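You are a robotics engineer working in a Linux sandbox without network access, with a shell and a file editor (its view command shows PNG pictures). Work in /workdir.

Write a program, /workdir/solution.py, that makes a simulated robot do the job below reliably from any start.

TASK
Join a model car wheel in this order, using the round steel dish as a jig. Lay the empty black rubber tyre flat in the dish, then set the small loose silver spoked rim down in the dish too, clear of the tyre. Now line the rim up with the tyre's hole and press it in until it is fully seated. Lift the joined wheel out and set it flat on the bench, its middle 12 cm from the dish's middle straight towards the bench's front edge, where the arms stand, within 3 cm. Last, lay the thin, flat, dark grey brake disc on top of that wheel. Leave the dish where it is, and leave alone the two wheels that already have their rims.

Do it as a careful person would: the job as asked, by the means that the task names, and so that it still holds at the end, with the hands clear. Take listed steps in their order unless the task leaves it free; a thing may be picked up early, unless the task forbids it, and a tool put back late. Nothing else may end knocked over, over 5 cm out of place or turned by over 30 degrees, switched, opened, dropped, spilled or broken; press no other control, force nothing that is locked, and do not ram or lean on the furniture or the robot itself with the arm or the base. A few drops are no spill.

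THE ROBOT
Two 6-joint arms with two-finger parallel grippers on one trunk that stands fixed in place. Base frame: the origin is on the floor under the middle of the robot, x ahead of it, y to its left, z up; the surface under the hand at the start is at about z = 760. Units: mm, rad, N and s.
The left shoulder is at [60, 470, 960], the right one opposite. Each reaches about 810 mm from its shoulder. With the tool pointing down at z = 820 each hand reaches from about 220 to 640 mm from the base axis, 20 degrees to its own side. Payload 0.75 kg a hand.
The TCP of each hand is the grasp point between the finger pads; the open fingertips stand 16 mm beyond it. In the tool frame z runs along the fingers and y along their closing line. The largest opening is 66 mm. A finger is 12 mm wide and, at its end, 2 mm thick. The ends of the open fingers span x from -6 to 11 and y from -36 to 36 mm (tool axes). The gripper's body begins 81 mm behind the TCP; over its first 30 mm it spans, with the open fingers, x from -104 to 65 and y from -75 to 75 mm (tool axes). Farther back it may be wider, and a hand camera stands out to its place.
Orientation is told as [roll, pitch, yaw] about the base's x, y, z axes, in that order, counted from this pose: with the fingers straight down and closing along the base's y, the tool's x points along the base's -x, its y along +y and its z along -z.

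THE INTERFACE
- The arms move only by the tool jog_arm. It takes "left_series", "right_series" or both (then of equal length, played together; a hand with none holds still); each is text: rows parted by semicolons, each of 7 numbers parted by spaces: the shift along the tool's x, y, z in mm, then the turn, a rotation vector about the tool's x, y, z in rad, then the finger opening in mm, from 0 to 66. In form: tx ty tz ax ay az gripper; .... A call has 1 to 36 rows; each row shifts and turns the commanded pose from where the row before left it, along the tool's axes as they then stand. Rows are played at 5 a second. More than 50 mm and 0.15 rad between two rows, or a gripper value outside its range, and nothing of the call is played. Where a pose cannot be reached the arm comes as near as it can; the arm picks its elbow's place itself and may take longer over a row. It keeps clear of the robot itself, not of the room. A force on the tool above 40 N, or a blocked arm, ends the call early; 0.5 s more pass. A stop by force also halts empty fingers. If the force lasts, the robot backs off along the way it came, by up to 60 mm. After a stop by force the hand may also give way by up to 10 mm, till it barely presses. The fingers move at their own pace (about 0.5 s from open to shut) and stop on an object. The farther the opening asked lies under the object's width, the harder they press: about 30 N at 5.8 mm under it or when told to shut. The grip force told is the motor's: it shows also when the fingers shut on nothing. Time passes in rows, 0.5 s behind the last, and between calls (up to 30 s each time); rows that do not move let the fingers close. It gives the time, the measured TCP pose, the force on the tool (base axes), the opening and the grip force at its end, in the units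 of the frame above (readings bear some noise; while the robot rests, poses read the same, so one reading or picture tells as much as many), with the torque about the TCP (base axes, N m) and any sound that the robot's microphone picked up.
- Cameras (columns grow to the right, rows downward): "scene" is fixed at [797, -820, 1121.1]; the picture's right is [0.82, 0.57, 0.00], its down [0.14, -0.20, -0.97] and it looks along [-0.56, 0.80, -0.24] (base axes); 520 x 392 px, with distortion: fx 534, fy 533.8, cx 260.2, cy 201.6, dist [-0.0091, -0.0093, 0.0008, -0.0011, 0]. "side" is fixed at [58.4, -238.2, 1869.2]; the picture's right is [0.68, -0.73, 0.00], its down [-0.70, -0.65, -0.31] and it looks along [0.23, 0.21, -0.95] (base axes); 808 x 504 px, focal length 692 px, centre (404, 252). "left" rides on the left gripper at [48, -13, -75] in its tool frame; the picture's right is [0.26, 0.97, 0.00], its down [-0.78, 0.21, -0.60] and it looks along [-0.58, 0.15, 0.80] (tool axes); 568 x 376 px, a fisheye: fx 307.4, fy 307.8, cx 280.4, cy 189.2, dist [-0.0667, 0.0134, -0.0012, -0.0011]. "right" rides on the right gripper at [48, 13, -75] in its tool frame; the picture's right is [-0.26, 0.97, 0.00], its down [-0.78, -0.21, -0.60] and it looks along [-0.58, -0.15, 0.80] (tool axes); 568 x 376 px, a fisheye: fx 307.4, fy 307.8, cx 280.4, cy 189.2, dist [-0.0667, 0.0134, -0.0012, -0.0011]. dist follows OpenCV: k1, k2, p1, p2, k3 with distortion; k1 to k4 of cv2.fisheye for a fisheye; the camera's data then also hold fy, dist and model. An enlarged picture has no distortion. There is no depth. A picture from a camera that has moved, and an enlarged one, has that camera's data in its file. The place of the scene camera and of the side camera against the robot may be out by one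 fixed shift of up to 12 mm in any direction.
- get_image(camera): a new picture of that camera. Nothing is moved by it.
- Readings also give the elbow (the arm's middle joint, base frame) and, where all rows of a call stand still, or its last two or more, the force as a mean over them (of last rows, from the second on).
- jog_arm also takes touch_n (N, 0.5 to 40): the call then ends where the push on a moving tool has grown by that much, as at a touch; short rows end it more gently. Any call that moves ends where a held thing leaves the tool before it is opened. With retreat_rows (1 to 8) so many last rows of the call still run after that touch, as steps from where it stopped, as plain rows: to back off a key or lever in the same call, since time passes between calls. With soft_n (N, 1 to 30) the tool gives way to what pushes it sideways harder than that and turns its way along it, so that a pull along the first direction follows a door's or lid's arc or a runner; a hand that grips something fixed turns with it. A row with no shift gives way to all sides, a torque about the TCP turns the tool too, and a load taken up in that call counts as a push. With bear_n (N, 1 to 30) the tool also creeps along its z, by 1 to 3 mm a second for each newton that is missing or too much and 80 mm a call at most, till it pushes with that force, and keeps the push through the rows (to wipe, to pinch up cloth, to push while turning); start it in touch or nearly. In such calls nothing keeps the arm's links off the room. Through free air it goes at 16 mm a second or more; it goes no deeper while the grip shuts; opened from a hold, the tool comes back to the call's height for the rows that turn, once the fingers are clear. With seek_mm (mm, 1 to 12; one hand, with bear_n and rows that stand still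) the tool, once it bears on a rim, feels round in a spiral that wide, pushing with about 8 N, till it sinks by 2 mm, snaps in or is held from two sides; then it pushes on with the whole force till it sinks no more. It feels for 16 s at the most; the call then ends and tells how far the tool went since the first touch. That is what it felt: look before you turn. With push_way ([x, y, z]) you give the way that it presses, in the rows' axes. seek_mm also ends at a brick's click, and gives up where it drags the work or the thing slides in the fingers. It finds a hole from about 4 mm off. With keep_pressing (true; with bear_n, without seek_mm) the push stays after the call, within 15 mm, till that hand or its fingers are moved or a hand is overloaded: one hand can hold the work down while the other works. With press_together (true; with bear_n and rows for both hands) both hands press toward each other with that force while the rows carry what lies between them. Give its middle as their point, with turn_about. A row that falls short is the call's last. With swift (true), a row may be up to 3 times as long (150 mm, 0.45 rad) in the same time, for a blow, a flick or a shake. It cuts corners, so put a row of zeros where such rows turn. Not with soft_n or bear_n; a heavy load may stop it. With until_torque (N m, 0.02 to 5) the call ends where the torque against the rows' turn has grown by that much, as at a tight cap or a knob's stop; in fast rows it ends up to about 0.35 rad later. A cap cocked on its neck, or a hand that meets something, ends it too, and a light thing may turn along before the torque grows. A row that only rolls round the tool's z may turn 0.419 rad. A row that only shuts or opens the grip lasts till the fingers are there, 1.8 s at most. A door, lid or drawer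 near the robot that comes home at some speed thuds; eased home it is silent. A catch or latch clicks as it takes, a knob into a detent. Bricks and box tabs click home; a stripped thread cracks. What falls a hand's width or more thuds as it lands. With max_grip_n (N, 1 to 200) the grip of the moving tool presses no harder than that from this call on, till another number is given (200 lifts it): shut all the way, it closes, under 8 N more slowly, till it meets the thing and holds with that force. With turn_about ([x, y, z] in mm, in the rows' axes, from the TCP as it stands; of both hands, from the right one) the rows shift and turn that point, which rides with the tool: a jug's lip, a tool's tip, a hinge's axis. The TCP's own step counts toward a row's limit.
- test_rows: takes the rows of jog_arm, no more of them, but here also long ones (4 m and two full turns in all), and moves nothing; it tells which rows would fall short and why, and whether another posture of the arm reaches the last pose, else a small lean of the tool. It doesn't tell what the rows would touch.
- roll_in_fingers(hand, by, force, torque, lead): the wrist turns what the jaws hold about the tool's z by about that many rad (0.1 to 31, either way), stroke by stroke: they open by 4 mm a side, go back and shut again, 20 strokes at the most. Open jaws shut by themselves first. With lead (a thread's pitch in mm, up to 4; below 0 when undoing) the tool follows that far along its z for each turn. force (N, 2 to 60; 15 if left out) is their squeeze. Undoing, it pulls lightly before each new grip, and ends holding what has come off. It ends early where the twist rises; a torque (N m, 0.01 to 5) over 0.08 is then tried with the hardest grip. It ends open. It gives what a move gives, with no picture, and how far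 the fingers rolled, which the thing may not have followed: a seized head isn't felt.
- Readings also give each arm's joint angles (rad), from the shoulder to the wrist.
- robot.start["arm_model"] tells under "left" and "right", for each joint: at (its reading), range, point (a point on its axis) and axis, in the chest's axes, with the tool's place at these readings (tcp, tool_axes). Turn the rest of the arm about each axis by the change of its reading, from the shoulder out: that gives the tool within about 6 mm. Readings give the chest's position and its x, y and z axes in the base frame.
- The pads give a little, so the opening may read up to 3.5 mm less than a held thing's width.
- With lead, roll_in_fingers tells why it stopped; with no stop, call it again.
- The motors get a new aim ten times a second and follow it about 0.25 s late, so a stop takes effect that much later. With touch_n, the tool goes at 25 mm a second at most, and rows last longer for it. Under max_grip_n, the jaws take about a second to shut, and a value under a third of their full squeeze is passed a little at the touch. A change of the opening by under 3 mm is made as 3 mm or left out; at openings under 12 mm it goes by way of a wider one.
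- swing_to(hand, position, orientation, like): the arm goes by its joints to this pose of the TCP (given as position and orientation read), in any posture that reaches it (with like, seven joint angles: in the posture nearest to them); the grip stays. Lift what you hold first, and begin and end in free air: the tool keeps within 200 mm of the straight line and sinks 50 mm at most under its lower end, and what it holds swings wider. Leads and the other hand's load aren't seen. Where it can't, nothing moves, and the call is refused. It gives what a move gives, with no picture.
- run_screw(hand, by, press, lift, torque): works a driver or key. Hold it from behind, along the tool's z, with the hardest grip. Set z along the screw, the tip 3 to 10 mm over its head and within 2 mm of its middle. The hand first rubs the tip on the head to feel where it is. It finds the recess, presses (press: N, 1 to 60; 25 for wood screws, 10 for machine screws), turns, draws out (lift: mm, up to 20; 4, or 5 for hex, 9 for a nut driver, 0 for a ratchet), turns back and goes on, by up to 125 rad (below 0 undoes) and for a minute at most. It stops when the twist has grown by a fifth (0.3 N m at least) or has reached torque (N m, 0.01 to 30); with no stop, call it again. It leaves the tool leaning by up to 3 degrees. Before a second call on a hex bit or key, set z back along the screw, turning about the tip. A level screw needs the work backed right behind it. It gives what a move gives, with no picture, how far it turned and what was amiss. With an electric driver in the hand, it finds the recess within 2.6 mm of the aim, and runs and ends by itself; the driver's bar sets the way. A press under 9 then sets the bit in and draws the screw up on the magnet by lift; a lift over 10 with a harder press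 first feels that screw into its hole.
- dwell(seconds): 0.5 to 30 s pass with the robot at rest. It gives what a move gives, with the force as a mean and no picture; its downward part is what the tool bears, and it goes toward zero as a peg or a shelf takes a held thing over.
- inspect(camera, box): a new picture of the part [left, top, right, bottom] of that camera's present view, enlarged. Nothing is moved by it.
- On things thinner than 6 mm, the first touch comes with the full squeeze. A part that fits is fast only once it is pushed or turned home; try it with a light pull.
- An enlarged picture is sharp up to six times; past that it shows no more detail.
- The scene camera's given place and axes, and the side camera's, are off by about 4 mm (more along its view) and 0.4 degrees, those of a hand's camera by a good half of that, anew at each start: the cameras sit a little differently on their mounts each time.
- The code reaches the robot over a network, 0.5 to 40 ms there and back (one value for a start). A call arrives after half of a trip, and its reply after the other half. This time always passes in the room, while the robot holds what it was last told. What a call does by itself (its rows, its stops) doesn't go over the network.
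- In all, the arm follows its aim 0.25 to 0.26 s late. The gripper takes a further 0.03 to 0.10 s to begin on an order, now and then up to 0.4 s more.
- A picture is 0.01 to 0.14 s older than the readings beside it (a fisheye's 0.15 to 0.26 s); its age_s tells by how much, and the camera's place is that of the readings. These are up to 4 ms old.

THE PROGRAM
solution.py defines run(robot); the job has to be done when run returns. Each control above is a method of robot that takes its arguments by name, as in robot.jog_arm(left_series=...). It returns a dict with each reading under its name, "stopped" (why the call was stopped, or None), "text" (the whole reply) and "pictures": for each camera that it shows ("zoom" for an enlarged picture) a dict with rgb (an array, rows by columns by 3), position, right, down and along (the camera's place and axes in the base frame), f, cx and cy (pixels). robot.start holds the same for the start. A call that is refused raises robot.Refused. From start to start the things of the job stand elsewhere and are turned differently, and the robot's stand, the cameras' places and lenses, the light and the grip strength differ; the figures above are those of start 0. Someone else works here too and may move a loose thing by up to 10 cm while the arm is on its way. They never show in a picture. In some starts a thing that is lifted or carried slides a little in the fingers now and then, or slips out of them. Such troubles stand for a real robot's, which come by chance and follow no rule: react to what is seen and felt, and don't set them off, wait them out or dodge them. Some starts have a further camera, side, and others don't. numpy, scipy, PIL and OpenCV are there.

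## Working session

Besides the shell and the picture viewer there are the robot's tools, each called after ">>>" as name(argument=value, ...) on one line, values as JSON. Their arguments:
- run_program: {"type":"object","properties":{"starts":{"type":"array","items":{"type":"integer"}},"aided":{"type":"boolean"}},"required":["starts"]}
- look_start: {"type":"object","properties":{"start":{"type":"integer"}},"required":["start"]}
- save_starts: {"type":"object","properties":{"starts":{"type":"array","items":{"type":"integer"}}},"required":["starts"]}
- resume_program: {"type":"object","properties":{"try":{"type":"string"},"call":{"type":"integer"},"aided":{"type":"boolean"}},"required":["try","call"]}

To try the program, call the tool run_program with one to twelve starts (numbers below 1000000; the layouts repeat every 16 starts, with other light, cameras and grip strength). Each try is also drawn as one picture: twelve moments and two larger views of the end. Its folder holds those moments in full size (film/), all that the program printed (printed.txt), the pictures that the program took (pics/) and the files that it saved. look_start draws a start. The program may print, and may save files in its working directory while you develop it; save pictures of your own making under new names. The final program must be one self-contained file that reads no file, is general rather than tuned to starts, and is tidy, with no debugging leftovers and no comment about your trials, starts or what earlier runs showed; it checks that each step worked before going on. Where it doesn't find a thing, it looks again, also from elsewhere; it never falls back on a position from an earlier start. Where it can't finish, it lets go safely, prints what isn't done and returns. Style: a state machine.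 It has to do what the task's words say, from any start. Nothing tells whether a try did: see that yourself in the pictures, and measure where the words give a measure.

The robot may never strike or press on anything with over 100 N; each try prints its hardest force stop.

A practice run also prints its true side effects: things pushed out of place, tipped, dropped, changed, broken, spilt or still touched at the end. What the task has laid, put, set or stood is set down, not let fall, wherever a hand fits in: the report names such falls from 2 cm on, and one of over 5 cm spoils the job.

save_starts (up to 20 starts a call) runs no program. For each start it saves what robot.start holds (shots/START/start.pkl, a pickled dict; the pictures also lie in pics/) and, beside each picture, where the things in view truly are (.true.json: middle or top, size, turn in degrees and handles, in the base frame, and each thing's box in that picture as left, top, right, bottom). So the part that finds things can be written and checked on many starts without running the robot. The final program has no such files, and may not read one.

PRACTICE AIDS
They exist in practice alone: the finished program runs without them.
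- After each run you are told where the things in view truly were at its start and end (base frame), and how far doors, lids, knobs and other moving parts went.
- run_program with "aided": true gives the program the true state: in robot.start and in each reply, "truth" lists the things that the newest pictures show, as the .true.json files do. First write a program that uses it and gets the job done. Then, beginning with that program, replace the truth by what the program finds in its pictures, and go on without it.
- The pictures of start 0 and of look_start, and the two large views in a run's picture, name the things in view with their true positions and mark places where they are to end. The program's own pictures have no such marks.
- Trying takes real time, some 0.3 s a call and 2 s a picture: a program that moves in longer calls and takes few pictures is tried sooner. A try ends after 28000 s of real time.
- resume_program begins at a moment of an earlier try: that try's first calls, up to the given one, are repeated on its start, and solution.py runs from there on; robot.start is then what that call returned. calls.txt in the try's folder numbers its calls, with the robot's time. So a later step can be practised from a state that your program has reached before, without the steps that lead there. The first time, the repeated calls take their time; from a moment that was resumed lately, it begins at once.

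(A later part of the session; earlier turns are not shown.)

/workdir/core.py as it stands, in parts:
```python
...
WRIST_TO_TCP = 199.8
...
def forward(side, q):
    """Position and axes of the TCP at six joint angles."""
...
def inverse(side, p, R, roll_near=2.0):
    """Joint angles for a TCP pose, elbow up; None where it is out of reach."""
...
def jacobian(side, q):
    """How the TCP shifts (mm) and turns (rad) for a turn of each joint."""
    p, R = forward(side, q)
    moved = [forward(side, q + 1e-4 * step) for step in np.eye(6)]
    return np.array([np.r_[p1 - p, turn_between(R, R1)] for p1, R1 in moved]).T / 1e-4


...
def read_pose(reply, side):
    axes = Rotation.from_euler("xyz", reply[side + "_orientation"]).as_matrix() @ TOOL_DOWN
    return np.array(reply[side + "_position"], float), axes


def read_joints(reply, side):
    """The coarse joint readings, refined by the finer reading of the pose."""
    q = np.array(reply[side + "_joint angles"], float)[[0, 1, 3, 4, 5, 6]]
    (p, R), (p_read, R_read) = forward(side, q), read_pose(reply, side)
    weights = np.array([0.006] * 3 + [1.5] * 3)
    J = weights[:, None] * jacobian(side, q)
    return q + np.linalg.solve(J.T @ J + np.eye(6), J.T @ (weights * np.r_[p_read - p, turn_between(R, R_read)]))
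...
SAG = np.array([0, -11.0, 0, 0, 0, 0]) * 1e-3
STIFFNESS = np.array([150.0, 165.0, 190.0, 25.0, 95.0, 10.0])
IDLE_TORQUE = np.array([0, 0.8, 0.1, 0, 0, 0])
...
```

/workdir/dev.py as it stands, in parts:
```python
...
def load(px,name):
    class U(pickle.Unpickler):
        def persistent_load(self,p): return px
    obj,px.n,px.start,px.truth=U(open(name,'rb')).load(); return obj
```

```bash
cd /workdir && cat runs/013_start4/log.txt | cut -c1-200
```

```text
[4] eye True [ 44.81 -13.54 -70.55]
[6] survey ['tyre', 'rim'] 0.77 [-0.76 -0.15  0.42]
[9] survey ['tyre', 'dish', 'rim'] 0.84 [-1.    3.06 -8.65]
[12] survey ['tyre', 'disc', 'dish', 'rim'] 0.74 [ 5.28  8.59 -2.22]
[15] survey ['tyre', 'dish'] 0.00 [1.68 3.52 1.13]
[18] survey ['tyre'] 0.07 [-0.09 -2.21  1.63]
[18] fit 0.22662278447450848 0.35716200249804125 [-0.   -0.04  0.38 -4.48  0.73  1.54] [ 0.   -0.   -1.91] {'tyre': array([ 6.54, 10.6 ]), 'rim': array([ 4.19, 11.9 ]), 'dish': array([ 7.16, 12.86]), 
[18] lean 22.001620550640517
[19] hover 40 [0.96 1.77 0.36]
[20] see tyre [-2.23 -0.8   0.  ] 1.00
[21] hover 14 [-1.03 -0.77 -1.25]
[22] see tyre [-0.4  -0.19  0.  ] 1.00
[29]  down True 5 [-1.38 -0.71  0.11] [2.7, -3.6, -0.9]
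[29] touch [-1.38 -0.72  0.03]
[30] at [ 1.33  0.81 -0.03] 1.00 [352.  19. 765.]
[31] grip 25.7 22.0 [350.  18. 766.] [-1.7 -0.7 -0. ]
[32] lifted 25.7 [350.  19. 792.] [352.89  26.6  786.74]
[33] held [-0.    0.37  0.  ] 0.95 [350.  19. 792.]
[34] over [ 0.47 -0.86  1.39] 25.7 [478. -23. 795.]
[40]  down True 5 [ 1.45 -1.77  0.17] [-3.3, 3.1, -0.1]
[40] set [ 1.45 -1.77  0.17] [479. -23. 770.]
[43] put [ 0.62 -1.85  0.  ] 1.00 [478. -23. 769.] 0 [472. -12. 768.]
[44] hover 40 [-0.47  0.1   4.38]
[45] see rim [ 0.67 -0.2   0.  ] 0.87
[46] hover 14 [-0.78 -0.57  0.37]
[47] see rim [ 0.31 -0.31  0.  ] 0.82
[53]  down True 5 [-0.26  0.41 -1.08] [2.3, -1.4, 0.6]
[53] touch [-0.26  0.43 -0.72]
[54] at [ 0.45 -0.54  0.72] 0.78 [390. 100. 764.]
[55] grip 14.2 19.5 [390. 100. 764.] [-0.33  0.15 -0.61]
[56] lifted 14.2 [391.  99. 794.] [392.25 108.74 789.02]
[57] held [ 0.17 -0.36  0.  ] 0.68 [391.  99. 794.]
[58] over [-0.38  1.73 -1.77] 14.2 [467.   3. 790.]
[64]  down True 4 [-0.05 -1.32  0.54] [-5.2, 8.0, 0.2]
[64] set [-0.05 -1.32  0.54] [468.   0. 768.]
[67] put [ 0.33 -1.83  0.  ] 0.88 [468.   0. 768.] 0 [473. -12. 768.]
[69] see [-0.03  0.01  0.  ] 0.8291045399820006
[70]  settle [-0.71 -0.55 -1.69] [ 1.2  1.   0.5 -1.  -0.3  0.2]
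[71]  settle [ 0.49 -0.68  1.53] [ 1.   1.  -0.4  0.  -0.3 -0.6]
[72]  settle [ 0.24 -0.35  1.08] [ 0.1 -0.8 -0.8 -0.6  0.3 -0.1]
[73]  settle [ 0.09 -0.14  0.42] [ 0.  -0.8 -0.1 -0.5  0.1  0.2]
[74] grip 13.9 33.2 [-0.06  0.21  3.75] [467.   0. 769.]
[75] up 13.9 [469.49  11.14 784.67] [466.   0. 786.]
[79] trial 0 off [-0. -0.] lined [0.14 0.12] h 3.4
[80]   look held [-0.14 -0.2 ] 0.76 tyre [-0.    0.28] 0.48 0.49 z0.5 est [ 0.77 -0.9  12.17] true [ 1. -1. 13.] 0
[85]   depth 0.2 [1.42 0.11] [0.9, -0.9, -1.7] 
[86]   look held [-0.13 -0.24] 0.74 tyre [0.63 0.02] 0.50 0.52 z0.7 est [0.81 0.03 9.77] true [ 1.  0. 10.] 1
[90] trial 1 off [-0.  0.] lined [ 0.09 -0.26] h 6.3
[91]   look held [-0.17 -0.19] 0.76 tyre [-0.2   0.16] 0.46 0.46 z0.8 est [ 1.46 -1.76 15.11] true [ 1. -2. 16.] 0
[96]   depth 1.6 [ 1.21 -1.2 ] [10.4, -11.7, -0.6] 
[97]   look held [-0.03 -0.11] 0.62 tyre [ 1.59 -1.69] 0.53 0.53 z0.5 est [-0.25  0.6   8.39] true [0. 0. 9.] 4
[105] trial 2 off [0.02 0.01] lined [-0.91 -0.06] h 8.8
[106]   look held [-0.1  -0.05] 0.62 tyre [-0.62 -0.3 ] 0.47 0.47 z1.0 est [ 1.36 -1.66 17.63] true [ 1. -2. 18.] 3
[114]   depth 4.2 [0.67 0.7 ] [12.7, -14.1, -1.1] 
[115]   look held [-0.09 -0.07] 0.61 tyre [0.69 0.54] 0.53 0.53 z0.8 est [-0.02  0.14  5.8 ] true [ 0. -1.  6.] 3
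[120] trial 3 off [ 0.46 -1.1 ] lined [ 0.67 -1.06] h 7.2
[121]   look held [-0.05 -0.12] 0.61 tyre [ 0.03 -0.27] 0.36 0.44 z1.3 est [ 2.01 -2.37 16.  ] true [ 2. -3. 16.] 3
[128]   depth 1.7 [ 4.39 -5.23] [17.0, -18.2, -0.4] 
[129]   look held [-0.08 -0.04] 0.58 tyre [ 2.46 -2.19] 0.38 0.39 z0.3 est [ 1.91 -2.98  8.33] true [ 2. -4.  9.] 5
[137] trial 4 off [-0.74 -0.59] lined [-2.68 -0.25] h 8.4
[138]   look held [-0.08 -0.1 ] 0.64 tyre [ 0.19 -0.13] 0.37 0.53 z1.4 est [-1.29 -1.95 17.17] true [-1. -3. 18.] 3
[146]   depth 1.4 [-1.28 -2.38] [9.5, -9.3, -1.0] 
[147]   look held [-0.08 -0.09] 0.62 tyre [-0.66 -1.43] 0.51 0.52 z0.7 est [-0.61 -0.97  8.57] true [-1. -1.  9.] 3
[155] trial 5 off [-1.17 -0.33] lined [-1.46 -0.41] h 8.5
[156]   look held [-0.05 -0.09] 0.61 tyre [-0.53 -0.01] 0.47 0.47 z0.8 est [ 0.72 -2.26 17.34] true [ 1. -3. 18.] 4
[162]   depth 1.3 [ 0.02 -2.42] [5.2, -4.5, 0.5] 
[163]   look held [ 0.05 -0.17] 0.59 tyre [ 0.58 -1.02] 0.50 0.50 z0.7 est [-0.41 -1.51  8.71] true [ 0. -2.  9.] 3
[171] trial 6 off [ 0. -0.] lined [-0.44  0.6 ] h 3.9
[172]   look held [-0.08 -0.1 ] 0.61 tyre [ 0.56 -0.88] 0.39 0.55 z1.5 est [-0.28  0.62 12.66] true [ 1. -1. 13.] 3
[178]   depth 1.4 [ 2.11 -1.43] [7.9, -7.7, -1.3] 
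[179]   look held [-0.11 -0.08] 0.59 tyre [ 0.85 -1.34] 0.47 0.49 z0.5 est [ 1.23 -0.1   8.61] true [ 2. -1.  9.] 3
[184] trial 7 off [ 0.03 -0.03] lined [ 0.34 -0.24] h 3.8
[185]   look held [-0.13 -0.07] 0.61 tyre [-0.19  0.09] 0.47 0.47 z0.6 est [ 1.18 -1.14 12.63] true [ 2. -2. 13.] 3
[190]   depth -0.2 [ 4.22 -5.  ] [-4.5, 4.4, 1.0] 
[191]   look held [-0.05  0.25] 0.58 tyre [ 1.7  -2.54] 0.38 0.42 z0.3 est [ 2.53 -2.13 10.19] true [ 2. -2. 10.] 4
[198] trial 8 off [-0.03 -0.23] lined [-0.16 -0.45] h 6.1
[199]   look held [0.01 0.18] 0.59 tyre [-0.04 -0.15] 0.47 0.47 z0.8 est [ 1.04 -1.62 14.94] true [ 0. -2. 14.] 4
[206]   depth 3.7 [ 1.76 -1.88] [-8.4, 9.5, -1.0] 
[207]   look held [-0.03  0.22] 0.58 tyre [ 1.88 -2.22] 0.52 0.53 z1.0 est [-0.14  0.38  6.3 ] true [0. 0. 6.] 4
[212] trial 9 off [ 0.46 -0.53] lined [ 0.14 -0.59] h 4.0
[213]   look held [-0.01  0.18] 0.58 tyre [-0.42 -0.1 ] 0.45 0.45 z0.5 est [ 1.29 -1.31 12.76] true [ 1. -1. 12.] 4
[219]   depth -0.0 [ 1.2  -0.34] [-4.8, 5.4, 0.8] 
[220]   look held [-0.01  0.16] 0.59 tyre [ 0.11 -0.49] 0.49 0.50 z0.9 est [ 1.09  0.16 10.03] true [1. 0. 9.] 3
[226] trial 10 off [-0.17  0.52] lined [-0.21  0.65] h 6.7
[227]   look held [-0.07  0.23] 0.58 tyre [-0.3  -0.17] 0.48 0.48 z0.8 est [ 1.25 -0.57 15.52] true [ 1. -1. 15.] 4
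[232]   depth -0.3 [1.53 1.21] [-8.3, 7.8, -1.4] 
[233]   look held [-0.02  0.17] 0.61 tyre [0.32 0.2 ] 0.53 0.53 z0.9 est [ 1.16  0.99 10.27] true [ 2.  0. 10.] 3
[241] trial 11 off [0.16 0.03] lined [ 0.11 -0.7 ] h 6.5
[242]   look held [-0.03  0.19] 0.61 tyre [-0.3  -0.07] 0.41 0.43 z0.9 est [ 1.63 -2.03 15.34] true [ 1. -2. 15.] 4
[248]   depth -2.2 [ 2.27 -1.39] [-14.4, 14.7, -1.4] 
[249]   look held [-0.04  0.18] 0.60 tyre [ 0.86 -1.17] 0.30 0.49 z2.0 est [ 1.4  -0.24 12.2 ] true [ 2. -1. 11.] 3
[256] trial 12 off [-0.4  -0.74] lined [-0.26 -0.86] h 7.9
[257]   look held [-0.07  0.24] 0.59 tyre [-0.25  0.1 ] 0.40 0.43 z0.9 est [ 1.43 -2.61 16.68] true [ 2. -3. 16.] 4
[262]   depth 0.5 [-0.8  -1.14] [19.5, -19.9, -0.1] 
[263]   look held [-0.05  0.21] 0.58 tyre [-0.76 -0.41] 0.50 0.51 z0.6 est [-0.05 -0.74  9.45] true [ 0. -1.  9.] 3
[267] trial 13 off [-0.37 -0.33] lined [-0.58 -0.5 ] h 4.9
[268]   look held [0.03 0.16] 0.60 tyre [-0.24 -0.3 ] 0.47 0.48 z0.7 est [ 0.64 -1.29 13.65] true [ 0. -1. 13.] 3
[273]   depth -2.6 [ 2.45 -3.11] [-10.0, 10.0, -1.4] 
[274]   look held [-0.03  0.2 ] 0.59 tyre [ 0.46 -1.94] 0.26 0.46 z2.5 est [ 2.   -1.19 12.63] true [ 1. -2. 12.] 3
[282] trial 14 off [ 1.27 -0.03] lined [1.05 0.56] h 7.2
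[283]   look held [-0.02  0.21] 0.58 tyre [-0.19  0.21] 0.43 0.44 z0.5 est [ 2.59 -1.16 15.95] true [ 2. -2. 15.] 4
[288]   depth -0.1 [0.72 0.53] [4.9, -4.7, 0.3] 
[289]   look held [0.03 0.16] 0.59 tyre [-0.24 -0.09] 0.51 0.52 z0.8 est [ 1.03  0.59 10.08] true [1. 0. 9.] 3
[297] trial 15 off [-0. -0.] lined [ 0.33 -0.5 ] h 1.0
[298]   look held [0.02 0.21] 0.57 tyre [-0.22 -0.09] 0.48 0.49 z0.8 est [ 0.82 -0.61  9.82] true [ 1. -1.  9.] 4
[301]   depth 0.3 [ 0.87 -0.56] [10.1, -9.8, -1.6] 
[302]   look held [-0.05  0.23] 0.56 tyre [ 0.01 -0.14] 0.49 0.50 z0.7 est [ 0.86 -0.37  9.74] true [ 1. -1.  9.] 3
[303] open [0. 1. 7.] 
[305] off {'name': 'front silver model wheel', 'centre': [483.0, -30.0, 776.0], 'size': [15.0, 15.0, 8.0], 'yaw': -95.0, 'tilt': 25, 'foot_top_z': [767.0, 784.0]} {'name': 'front model tyre', 'centre'
[305] saved
```

```bash
cd /workdir && cat > t_tau.py <<'E'
import pickle,sys
from core import *
np.set_printoptions(linewidth=220,suppress=True,precision=1)
def table(d,s,side):
    L=pickle.load(open(f'runs/{d}/log.pkl','rb')); st=pickle.load(open(f'shots/{s}/start.pkl','rb'))
    p,R=read_pose(st,side); rows=[]
    for e in L:
        if e['name']!='jog_arm' or side+'_series' not in e['kw']: continue
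        rs=e['kw'][side+'_series'].split(';')
        for r in rs:
            r=np.array(r.split(),float); p=p+R@r[:3]; R=R@Rotation.from_rotvec(r[3:6]).as_matrix()
        r=e['r']; q=read_joints(r,side); J=jacobian(side,q)
        W=J[:3].T-np.cross(J[3:].T,forward(side,q)[1][:,2]*WRIST_TO_TCP); tau=W@r[side+'_force']/1000+J[3:].T@r[side+'_ft_torque']
        rows.append(dict(n=e['n'],p=p.copy(),R=R.copy(),aim=inverse(side,p,R),q=q,slack=(IDLE_TORQUE-tau)/STIFFNESS,k=len(rs),tip=forward(side,q)[0]))
    return rows
if __name__=='__main__':
  rows=table(sys.argv[1],int(sys.argv[2]),sys.argv[3]); i=lambda v:(v*1000).round().astype(int)
  for a,b in zip(rows[1:],rows):
    if int(sys.argv[4])<=a['n']<=int(sys.argv[5]):
        true=a['q']+a['slack']+SAG
        print(a['n'],a['k'],'daim',i(a['aim']-b['aim'])[:5],'dq',i(a['q']-b['q'])[:5],'slack',i(a['slack'])[:5],'true-dr',i(true-a['aim'])[:5],'dtip',a['tip']-b['tip'],'q3 %.2f'%a['q'][2])
E
python3 t_tau.py 013_start4 4 left 76 192
```

```text
76 7 daim [  19  145 -204  -25   99] dq [  13  107 -205  -17   99] slack [ 2 20 -6 -2  5] true-dr [0 0 1 3 0] dtip [ 10.8 -24.1  -1.8] q3 0.95
78 3 daim [  1  11 -16  -6   1] dq [  0  12 -20  -5   5] slack [ 2 21 -6 -5  2] true-dr [-2  2 -2  2  2] dtip [ 2.1 -1.8 -1. ] q3 0.93
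79 2 daim [  1 -20   5   5  -2] dq [ 1  1  6 -2 -5] slack [ 1 -3  8  5 -4] true-dr [-1 -2 12  5 -8] dtip [-0.7  0.4 -2.1] q3 0.94
81 2 daim [-2 24 -4 -3  1] dq [ 1  0  2  0 -2] slack [ 1 18 -4  1  3] true-dr [ 1 -4  6  5 -5] dtip [-0.3 -0.1 -0.6] q3 0.94
82 2 daim [ 1  5  2  0 -3] dq [ 0  6 -5 -5  5] slack [ 3 18 -4 -3  2] true-dr [ 3 -3  0 -4  1] dtip [-0.   0.7 -2.5] q3 0.93
83 2 daim [ 0  5 -5 -5  5] dq [ 0  1  0  0 -2] slack [ 1 18  5 -1 -4] true-dr [  1  -7  13   3 -11] dtip [ 0.1 -0.2 -0.2] q3 0.93
84 2 daim [ 0  5  0  0 -2] dq [ 1  0  0 -2  0] slack [ 4 29  1 -3 -2] true-dr [ 4 -1  9 -2 -7] dtip [-0.1 -0.  -0.3] q3 0.93
85 2 daim [  1 -29   0  -2   0] dq [-1  1 -7 -4  7] slack [ 0 -1 -2  4  0] true-dr [-1 -1  0  3  2] dtip [0.8 0.2 1. ] q3 0.93
87 4 daim [ -6 -32  10  11   7] dq [-3 -9 -1 11  8] slack [ -4 -20   5   3   2] true-dr [-3  3 -5  3  5] dtip [ 0.  -0.4  5.6] q3 0.92
88 3 daim [  6  -7  20  -4 -17] dq [  3  -5  15  -6 -10] slack [  3 -21   3   5  -5] true-dr [  2   6 -12   2   5] dtip [-1.5  0.8 -1.6] q3 0.94
90 3 daim [ -5  48 -23   5  -1] dq [ -1   5 -12   4  -1] slack [ 0 21 -6  3 -3] true-dr [  3   4 -10  -1   6] dtip [ 1.9 -2.1  1.4] q3 0.93
92 2 daim [ 2  5  6 -4  4] dq [ 0  2  0 -2  0] slack [ 1 20  7 -3 -3] true-dr [ 1  0 -3 -6  2] dtip [-0.   0.3 -1.1] q3 0.93
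93 2 daim [ 0  5  0 -2  0] dq [0 9 0 2 0] slack [-2 27  2  3  1] true-dr [-2 10 -9  5  6] dtip [-1.2  0.5 -5.3] q3 0.93
94 2 daim [ 0  5 -1  2  0] dq [ 0  0  0  2 -3] slack [-1 27  8  3 -5] true-dr [-1  6 -2  5 -2] dtip [ 0.2 -0.4 -0.1] q3 0.93
95 2 daim [ 0  5  0  2 -3] dq [-2  1  0  5 -3] slack [ 1 33  9  3 -3] true-dr [-1  8 -1  8  0] dtip [ 0.5 -0.1 -0.4] q3 0.93
96 2 daim [ -2 -29   0   6  -3] dq [ 0  0  0 -1 -1] slack [-2 -1  6  3 -4] true-dr [-3  2 -5  2  1] dtip [0.6 0.1 0.3] q3 0.93
98 4 daim [  2 -31 -12  -9  19] dq [  0 -14   2  -2  12] slack [  3 -22  -6  -4   4] true-dr [ 0 -2 -2  2  2] dtip [-0.2  0.5  7.6] q3 0.93
99 3 daim [  0  -4  25   4 -13] dq [  1  -6  26   0 -14] slack [  2 -17  -4   5   4] true-dr [-1  1  1  7  1] dtip [-2.7  2.6 -4.6] q3 0.96
101 3 daim [  1  52 -36  -3  13] dq [  0  14 -36   0  12] slack [-1 17 -8  4  4] true-dr [-4 -2 -3  8  0] dtip [ 3.6 -4.6  3.3] q3 0.92
102 2 daim [ -2 -18   7  -2   4] dq [  0   0 -11  -1  18] slack [ 1  6  5 -3 -4] true-dr [ 1  5 -8  2  5] dtip [-0.6 -0.1  2.6] q3 0.91
103 2 daim [ 0 -4 -6  1 -2] dq [ 0  0 -4  0 -2] slack [-1  4 -9  4  4] true-dr [ -2   7 -19   8  13] dtip [ 1.1 -0.8  1.6] q3 0.90
104 2 daim [ 0 -3  5 -2  6] dq [ 0  1 -1  0  1] slack [ 1 -3  6 -4  0] true-dr [  0   3 -11   2   4] dtip [ 0.1 -0.1  0. ] q3 0.90
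105 2 daim [ 0  2 -4  2  6] dq [ 0 -1  4  3  3] slack [-1  1 -1  4  4] true-dr [-2  4 -9 11  5] dtip [-1.7  0.6 -1.2] q3 0.91
107 2 daim [ 0 20  2  0 -4] dq [ 0  2  0 -4  3] slack [ 2 23  0 -4  2] true-dr [  1   8 -10   0  11] dtip [-0.2  1.  -1.5] q3 0.91
108 2 daim [ 0  5  0 -4  3] dq [ 0  1 -1 -2  0] slack [-2 18  6 -3 -1] true-dr [-2 -1 -5  3  5] dtip [ 0.2  0.3 -0.5] q3 0.91
109 2 daim [ 0  5 -1 -2  0] dq [ 0  5 10 -2 -8] slack [ 2 17 -1 -5  2] true-dr [ 2 -3 -2  1 -1] dtip [-1.1  1.7 -6.1] q3 0.92
110 2 daim [ 0  5 10 -2 -8] dq [ 0  2  1 -1 -7] slack [-2 25  9  0  1] true-dr [-3  2  0  6  0] dtip [ 0.8 -0.2 -1.2] q3 0.92
111 2 daim [ 0  5  1 -1 -7] dq [ 0  4 -1 -1  4] slack [-2 29 -2  0  3] true-dr [ -2   6 -13   6  13] dtip [-1.   0.7 -2.7] q3 0.92
112 2 daim [ 0  5 -1 -1  4] dq [ 0  0  3  1 -8] slack [ 3 35 23  6 -6] true-dr [ 3  7 15 15 -8] dtip [ 0.6 -0.5 -0.4] q3 0.92
113 2 daim [ 0  5  3  1 -8] dq [ 0  0  2  2 -5] slack [-2 36 11 -2  2] true-dr [-3  3  3  7  3] dtip [ 0.3 -0.5 -0. ] q3 0.92
114 2 daim [  0 -37   2   2  -5] dq [ 0 -1  0  0 -1] slack [-2 -2  8 -3 -1] true-dr [-3  2 -1  4  4] dtip [0.4 0.1 0.5] q3 0.92
116 4 daim [ -3 -42  19  -1   8] dq [  0 -22  19  -8   5] slack [ -1 -20   5  -3   2] true-dr [ 1  4 -4 -3  3] dtip [-1.   3.   6.3] q3 0.94
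117 3 daim [  6  20 -21  14  -3] dq [ 1 -1 -9 14  1] slack [  0  -5 -10   4   1] true-dr [-3 -2 -8  5  5] dtip [-0.1 -3.9  4.3] q3 0.93
119 3 daim [ -6  27  21  -2 -13] dq [  0   4  10  -1 -14] slack [-3 19  8 -5 -4] true-dr [ 0 -1  0 -3 -2] dtip [-0.1  1.1 -5.4] q3 0.94
120 2 daim [ -1 -19  -6   2   2] dq [ -2  -1 -15  -1  14] slack [-4 13 -7  4  4] true-dr [ -2  11 -23   3  19] dtip [ 1.8 -0.6  4.9] q3 0.93
122 2 daim [ 2 12  1 -2 -1] dq [ 0  1  3  0 -6] slack [ 3 19  4 -4 -4] true-dr [  2   6 -10  -2   5] dtip [ 0.3  0.1 -1.1] q3 0.93
123 2 daim [ 0  5  3  0 -6] dq [  0   2   3   0 -10] slack [ 1 21  8  1 -4] true-dr [ 1  4 -7  2  1] dtip [ 0.4 -0.4 -1.8] q3 0.93
124 2 daim [  0   5   3   0 -10] dq [ 0  4  5  1 -9] slack [ 2 18  8  3 -4] true-dr [ 1  0 -4  6  2] dtip [ 0.2  0.5 -3.4] q3 0.94
125 2 daim [ 0  5  5  1 -9] dq [ 0  1  4  2 -9] slack [-5 24  9  6 -1] true-dr [-5  3 -5  9  5] dtip [ 0.2 -0.4 -1.5] q3 0.94
126 2 daim [ 0  5  3  2 -9] dq [ 0  1  2  3 -8] slack [-2 33 14  5 -4] true-dr [-2  7 -1 10  3] dtip [ 0.5 -0.9 -0.3] q3 0.94
127 2 daim [ 0  5  1  3 -8] dq [ 0  0  0  1 -2] slack [ 1 37  9  4 -4] true-dr [ 1  6 -8  7  9] dtip [ 0.1 -0.3  0. ] q3 0.94
128 2 daim [  0 -38   1   1  -2] dq [ -1  -3   8   6 -14] slack [-2 -2 11  4 -4] true-dr [-3  2  1 12 -2] dtip [ 0.9 -0.5  0.5] q3 0.95
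130 4 daim [  2  28 -60 -13  68] dq [  0   2 -38 -17  58] slack [ 5 16 -4 -2  3] true-dr [ 2 -6  7  1 -6] dtip [0.1 0.7 7.6] q3 0.91
131 4 daim [ -3 -59  55  11 -19] dq [  0 -15  38  12  -8] slack [ -1 -18   7   4  -4] true-dr [-1  4  1  9 -2] dtip [-5.5  3.8 -2.9] q3 0.95
133 3 daim [  3  57 -50 -12  19] dq [  0  19 -47 -18  19] slack [ 3 20 -6 -4  4] true-dr [ 1  4 -8 -5  6] dtip [ 5.8 -3.4  3. ] q3 0.90
134 2 daim [  2 -20   3   0   7] dq [ 0  0 -2  0 10] slack [ 3  2 -3  4  4] true-dr [ -1   5 -10   4   9] dtip [-1.3  0.6  0.2] q3 0.90
135 2 daim [  2  -1   1  -2 -10] dq [  3   0  -3   0 -11] slack [ 2 -3  6 -5 -4] true-dr [-2  2 -5 -4  0] dtip [ 0.7 -3.2  1.8] q3 0.90
136 2 daim [ -5 -15  -6   2  17] dq [ 0 -1  2  0  7] slack [  2 -18   2   1   4] true-dr [ 3  1 -2  0 -2] dtip [-1.4  1.2 -0.7] q3 0.90
137 2 daim [-1 18  0  0  1] dq [-1  0 -2  4 12] slack [-3  7 -7  2  4] true-dr [ -2   8 -13   5   9] dtip [-1.5  0.8  0. ] q3 0.90
139 2 daim [ 3 17  4  1 -1] dq [ 0  1  1  1 -3] slack [ 2 12  8  0 -4] true-dr [ 1 -2 -1  3 -1] dtip [ 0.  -0.2 -0.7] q3 0.90
140 2 daim [ 0  5  1  1 -3] dq [ 0  4  3 -3 -2] slack [ 0 20 -3 -4  3] true-dr [-1  4 -9 -5  7] dtip [-0.5  1.  -3.5] q3 0.90
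141 2 daim [ 0  5  3 -3 -2] dq [0 5 2 1 0] slack [-3 22 -2  6  4] true-dr [ -4   6 -10   9  10] dtip [-1.   0.8 -4. ] q3 0.90
142 2 daim [0 5 1 1 0] dq [ 0  1  0  2 -4] slack [-1 21 10  6 -4] true-dr [-2  2  1 10 -2] dtip [ 0.3 -0.5 -0.3] q3 0.90
143 2 daim [ 0  5  0  2 -4] dq [ 0  1  2  3 -8] slack [-3 30  6  3  1] true-dr [-4  6 -2  7  0] dtip [ 0.4 -0.8 -0.5] q3 0.91
144 2 daim [ 0  5  2  3 -8] dq [ 0  4 -8 -1  7] slack [ 0 36  3  0 -1] true-dr [ -1  11 -15   2  11] dtip [ 0.2 -0.2 -0.3] q3 0.90
145 2 daim [ 0  5 -8 -1  7] dq [0 0 0 0 0] slack [-1 35  3  1 -1] true-dr [-2  6 -7  3  5] dtip [0.1 0.  0. ] q3 0.90
146 2 daim [  0 -35   0   0   0] dq [-1 -1  0  3 -2] slack [ 2 -2  4  1 -2] true-dr [ 0  4 -5  7  2] dtip [ 0.4 -0.4  0.7] q3 0.90
148 4 daim [  2 -41  26   3 -15] dq [  2 -23  28  -1 -16] slack [ -1 -16  -2   4  -1] true-dr [ -3   7 -10   5   3] dtip [-1.3  0.6  5.7] q3 0.93
149 3 daim [-8 -5  2 -2  8] dq [-3 -1  0 -2  2] slack [ -3 -17   4  -2   3] true-dr [ 1 10 -6  0  0] dtip [1.4 1.5 0.3] q3 0.93
151 3 daim [  6  46 -21   0  -4] dq [  2   1 -10  -3  -1] slack [ 3 17 -8 -3  0] true-dr [ 1 -1 -7 -4  1] dtip [ 1.3 -2.4  3.1] q3 0.92
152 2 daim [  1 -19   8   0   0] dq [ 0 -1 -1  0  7] slack [ 1  3 -2  5  4] true-dr [-2  4 -9  3 12] dtip [-0.7  0.6  0.3] q3 0.92
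153 2 daim [  1  15   1  -2 -12] dq [  0   1  -2   3 -10] slack [ 3 13  1  4 -4] true-dr [-1  0 -9  8  5] dtip [ 1.3 -1.7  0.7] q3 0.91
154 2 daim [ -3 -14  -1  -1  12] dq [ 0  0  0 -2 11] slack [ 2 -1  2 -3 -4] true-dr [ 1  0 -7  0  4] dtip [-1.2  1.5 -0.5] q3 0.91
155 2 daim [ 2 18 -1  0 -6] dq [ 1  1  3  4 -8] slack [-3 16  2 -4 -1] true-dr [-5  0 -3  2  6] dtip [-0.1 -0.9 -0.7] q3 0.92
157 2 daim [-2  5  0  4  1] dq [ 0  0  4  0 -7] slack [-2 19 10  1 -4] true-dr [-3 -1 10  3 -5] dtip [ 0.1  0.2 -1.3] q3 0.92
158 2 daim [ 0  5  4  0 -6] dq [0 8 0 2 0] slack [-1 20 -1  5  4] true-dr [-2  2 -6  9 10] dtip [-1.2  0.4 -4.8] q3 0.92
159 2 daim [0 5 0 2 0] dq [0 4 0 1 0] slack [-2 22 -2  3 -1] true-dr [-4  3 -6  6  4] dtip [-0.5  0.5 -2.6] q3 0.92
160 2 daim [0 5 0 1 0] dq [ 0  2 -3 -1 -1] slack [-3 27 -2 -2  4] true-dr [ -4   5 -10  -1   8] dtip [ 0.6 -0.5 -0.3] q3 0.92
161 2 daim [ 0  5 -3 -1 -1] dq [ 0  1 -2 -1 -1] slack [ 0 29 -1 -4  1] true-dr [-1  3 -7 -3  6] dtip [ 0.4 -0.3 -0.1] q3 0.92
162 2 daim [  0 -26  -1  -2  -1] dq [ 0  0  0  1 -4] slack [ 2  4  3  4 -3] true-dr [ 1  5 -1  7 -1] dtip [ 0.5 -0.5  0.4] q3 0.92
164 4 daim [  0 -27 -20   1  25] dq [ 0 -9  0  0  9] slack [  1 -21  -5   1   4] true-dr [ -1  -3  11   3 -10] dtip [-0.2  0.1  5.2] q3 0.92
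165 3 daim [-5 -6 19 -1  7] dq [-1  0 -3 -1 18] slack [ -3 -24   3   4   2] true-dr [ 0 -1 -4  6  0] dtip [-1.6  2.1 -0.3] q3 0.91
167 3 daim [ -1  53 -25  -2 -11] dq [ -2  13 -17   0  -4] slack [-4 19 -7  4 -4] true-dr [-3  3 -5  9  0] dtip [ 3.6 -1.5 -1.9] q3 0.90
168 2 daim [  4 -18   6  -2  11] dq [  1   0  -1 -10   6] slack [ 3 -2  2 -4  4] true-dr [ 1 -1 -2 -7  3] dtip [-0.3  1.1 -0.4] q3 0.89
169 2 daim [  2   2  -2   0 -10] dq [1 0 0 0 0] slack [ 4  3 -8  0  1] true-dr [  1   3 -10  -3  10] dtip [-0.7 -0.6  0.1] q3 0.89
170 2 daim [ 0 -2  5  0 -6] dq [  1   0   1   5 -11] slack [ 1 -2  7  3 -4] true-dr [-1  0  0  6  0] dtip [ 0.4 -1.9  0.4] q3 0.90
171 2 daim [ -6 -15  -4   1  12] dq [-2 -1 -3  0 14] slack [ -1 -13   5   4  -4] true-dr [ 0  4 -1  6  2] dtip [-0.3  1.7  0.8] q3 0.89
173 2 daim [ 1 35 -5 -2  4] dq [ 0  1  5  1 -6] slack [ 1 16  5  2  0] true-dr [ 1 -2  9  6 -3] dtip [-0.4  0.4 -2. ] q3 0.90
174 2 daim [ 0  5  5  1 -6] dq [ 0  1  1 -2 -3] slack [ 1 20  0 -5  4] true-dr [ 1 -3  0 -3  3] dtip [ 0.4  0.1 -0.6] q3 0.90
175 2 daim [ 0  5  1 -2 -3] dq [ 0  3 -1  0  0] slack [-3 22  4 -1 -4] true-dr [-4 -2  1  3 -2] dtip [ 0.   0.2 -1.3] q3 0.90
176 2 daim [ 0  5 -1  0  0] dq [ 0  2 -2 -1 -2] slack [-2 31  0 -1  4] true-dr [-2  3 -4  2  5] dtip [ 0.5 -0.5 -0.3] q3 0.89
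177 2 daim [ 0  5 -2 -1 -2] dq [ 0  5 -8  0  3] slack [ 0 35  2  0  2] true-dr [ 0  8 -7  4  7] dtip [ 0.5 -0.8 -0.3] q3 0.89
178 2 daim [  0 -30  -8   0   3] dq [ 0  0  0  1 -4] slack [ 1 -1  4  5 -1] true-dr [ 1  1  2 10 -3] dtip [ 0.7 -0.5  0.4] q3 0.89
180 4 daim [ -4 -31   0   8  13] dq [ -1 -12   1  -1  15] slack [  1 -22  -1   2   1] true-dr [ 4  0 -2 -2  0] dtip [-0.5  0.9  6.5] q3 0.89
181 3 daim [  2 -10  30   6 -20] dq [  0  -7  20   7 -12] slack [ -3 -23   4   2  -4] true-dr [-3  2 -7 -1  2] dtip [-2.  1. -2.] q3 0.91
183 3 daim [  0  54 -36  -2  14] dq [ 0  2 -6  4 -2] slack [-2 20 -6  4  4] true-dr [-2 -8 13  7 -6] dtip [ 0.8 -1.9  1.5] q3 0.90
184 2 daim [ -2   1   7   0 -18] dq [  0  10 -14  -5   3] slack [-2 19 -5 -4 -3] true-dr [ 0  0 -7 -6  8] dtip [ 1.8 -0.6 -2. ] q3 0.89
186 2 daim [2 5 0 0 4] dq [ 0  2 -2  0 -5] slack [ 0 22  8  4 -4] true-dr [-1  0  4  3 -2] dtip [ 0.8 -0.7 -0.3] q3 0.89
187 2 daim [ 0  5 -2  0 -5] dq [ 0  5  1  0 -2] slack [-5 21 -1  4 -4] true-dr [-5 -1 -2  3  1] dtip [-0.6  0.5 -3.8] q3 0.89
188 2 daim [ 0  5  1  0 -2] dq [  0   7 -12   1   1] slack [-5 30 -1  6  4] true-dr [ -5  10 -16   6  13] dtip [ 1.2 -1.5 -0.4] q3 0.87
189 2 daim [  0   5 -12   1   1] dq [ 0  1 -1  2 -7] slack [ 0 23 11  3 -4] true-dr [-1 -1  8  4 -4] dtip [ 0.9 -1.1  0.4] q3 0.87
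190 2 daim [  0 -22   0   2  -7] dq [-1  1 -6  1  2] slack [-1  7 -3  5 -4] true-dr [ -2   5 -12   5   5] dtip [ 0.9 -0.8  1.6] q3 0.87
192 4 daim [  3  26 -52 -12  54] dq [  1  12 -49 -14  50] slack [ 4 17 -7 -3  5] true-dr [  2   1 -13  -4   9] dtip [ 1.1 -1.4  6. ] q3 0.82
```

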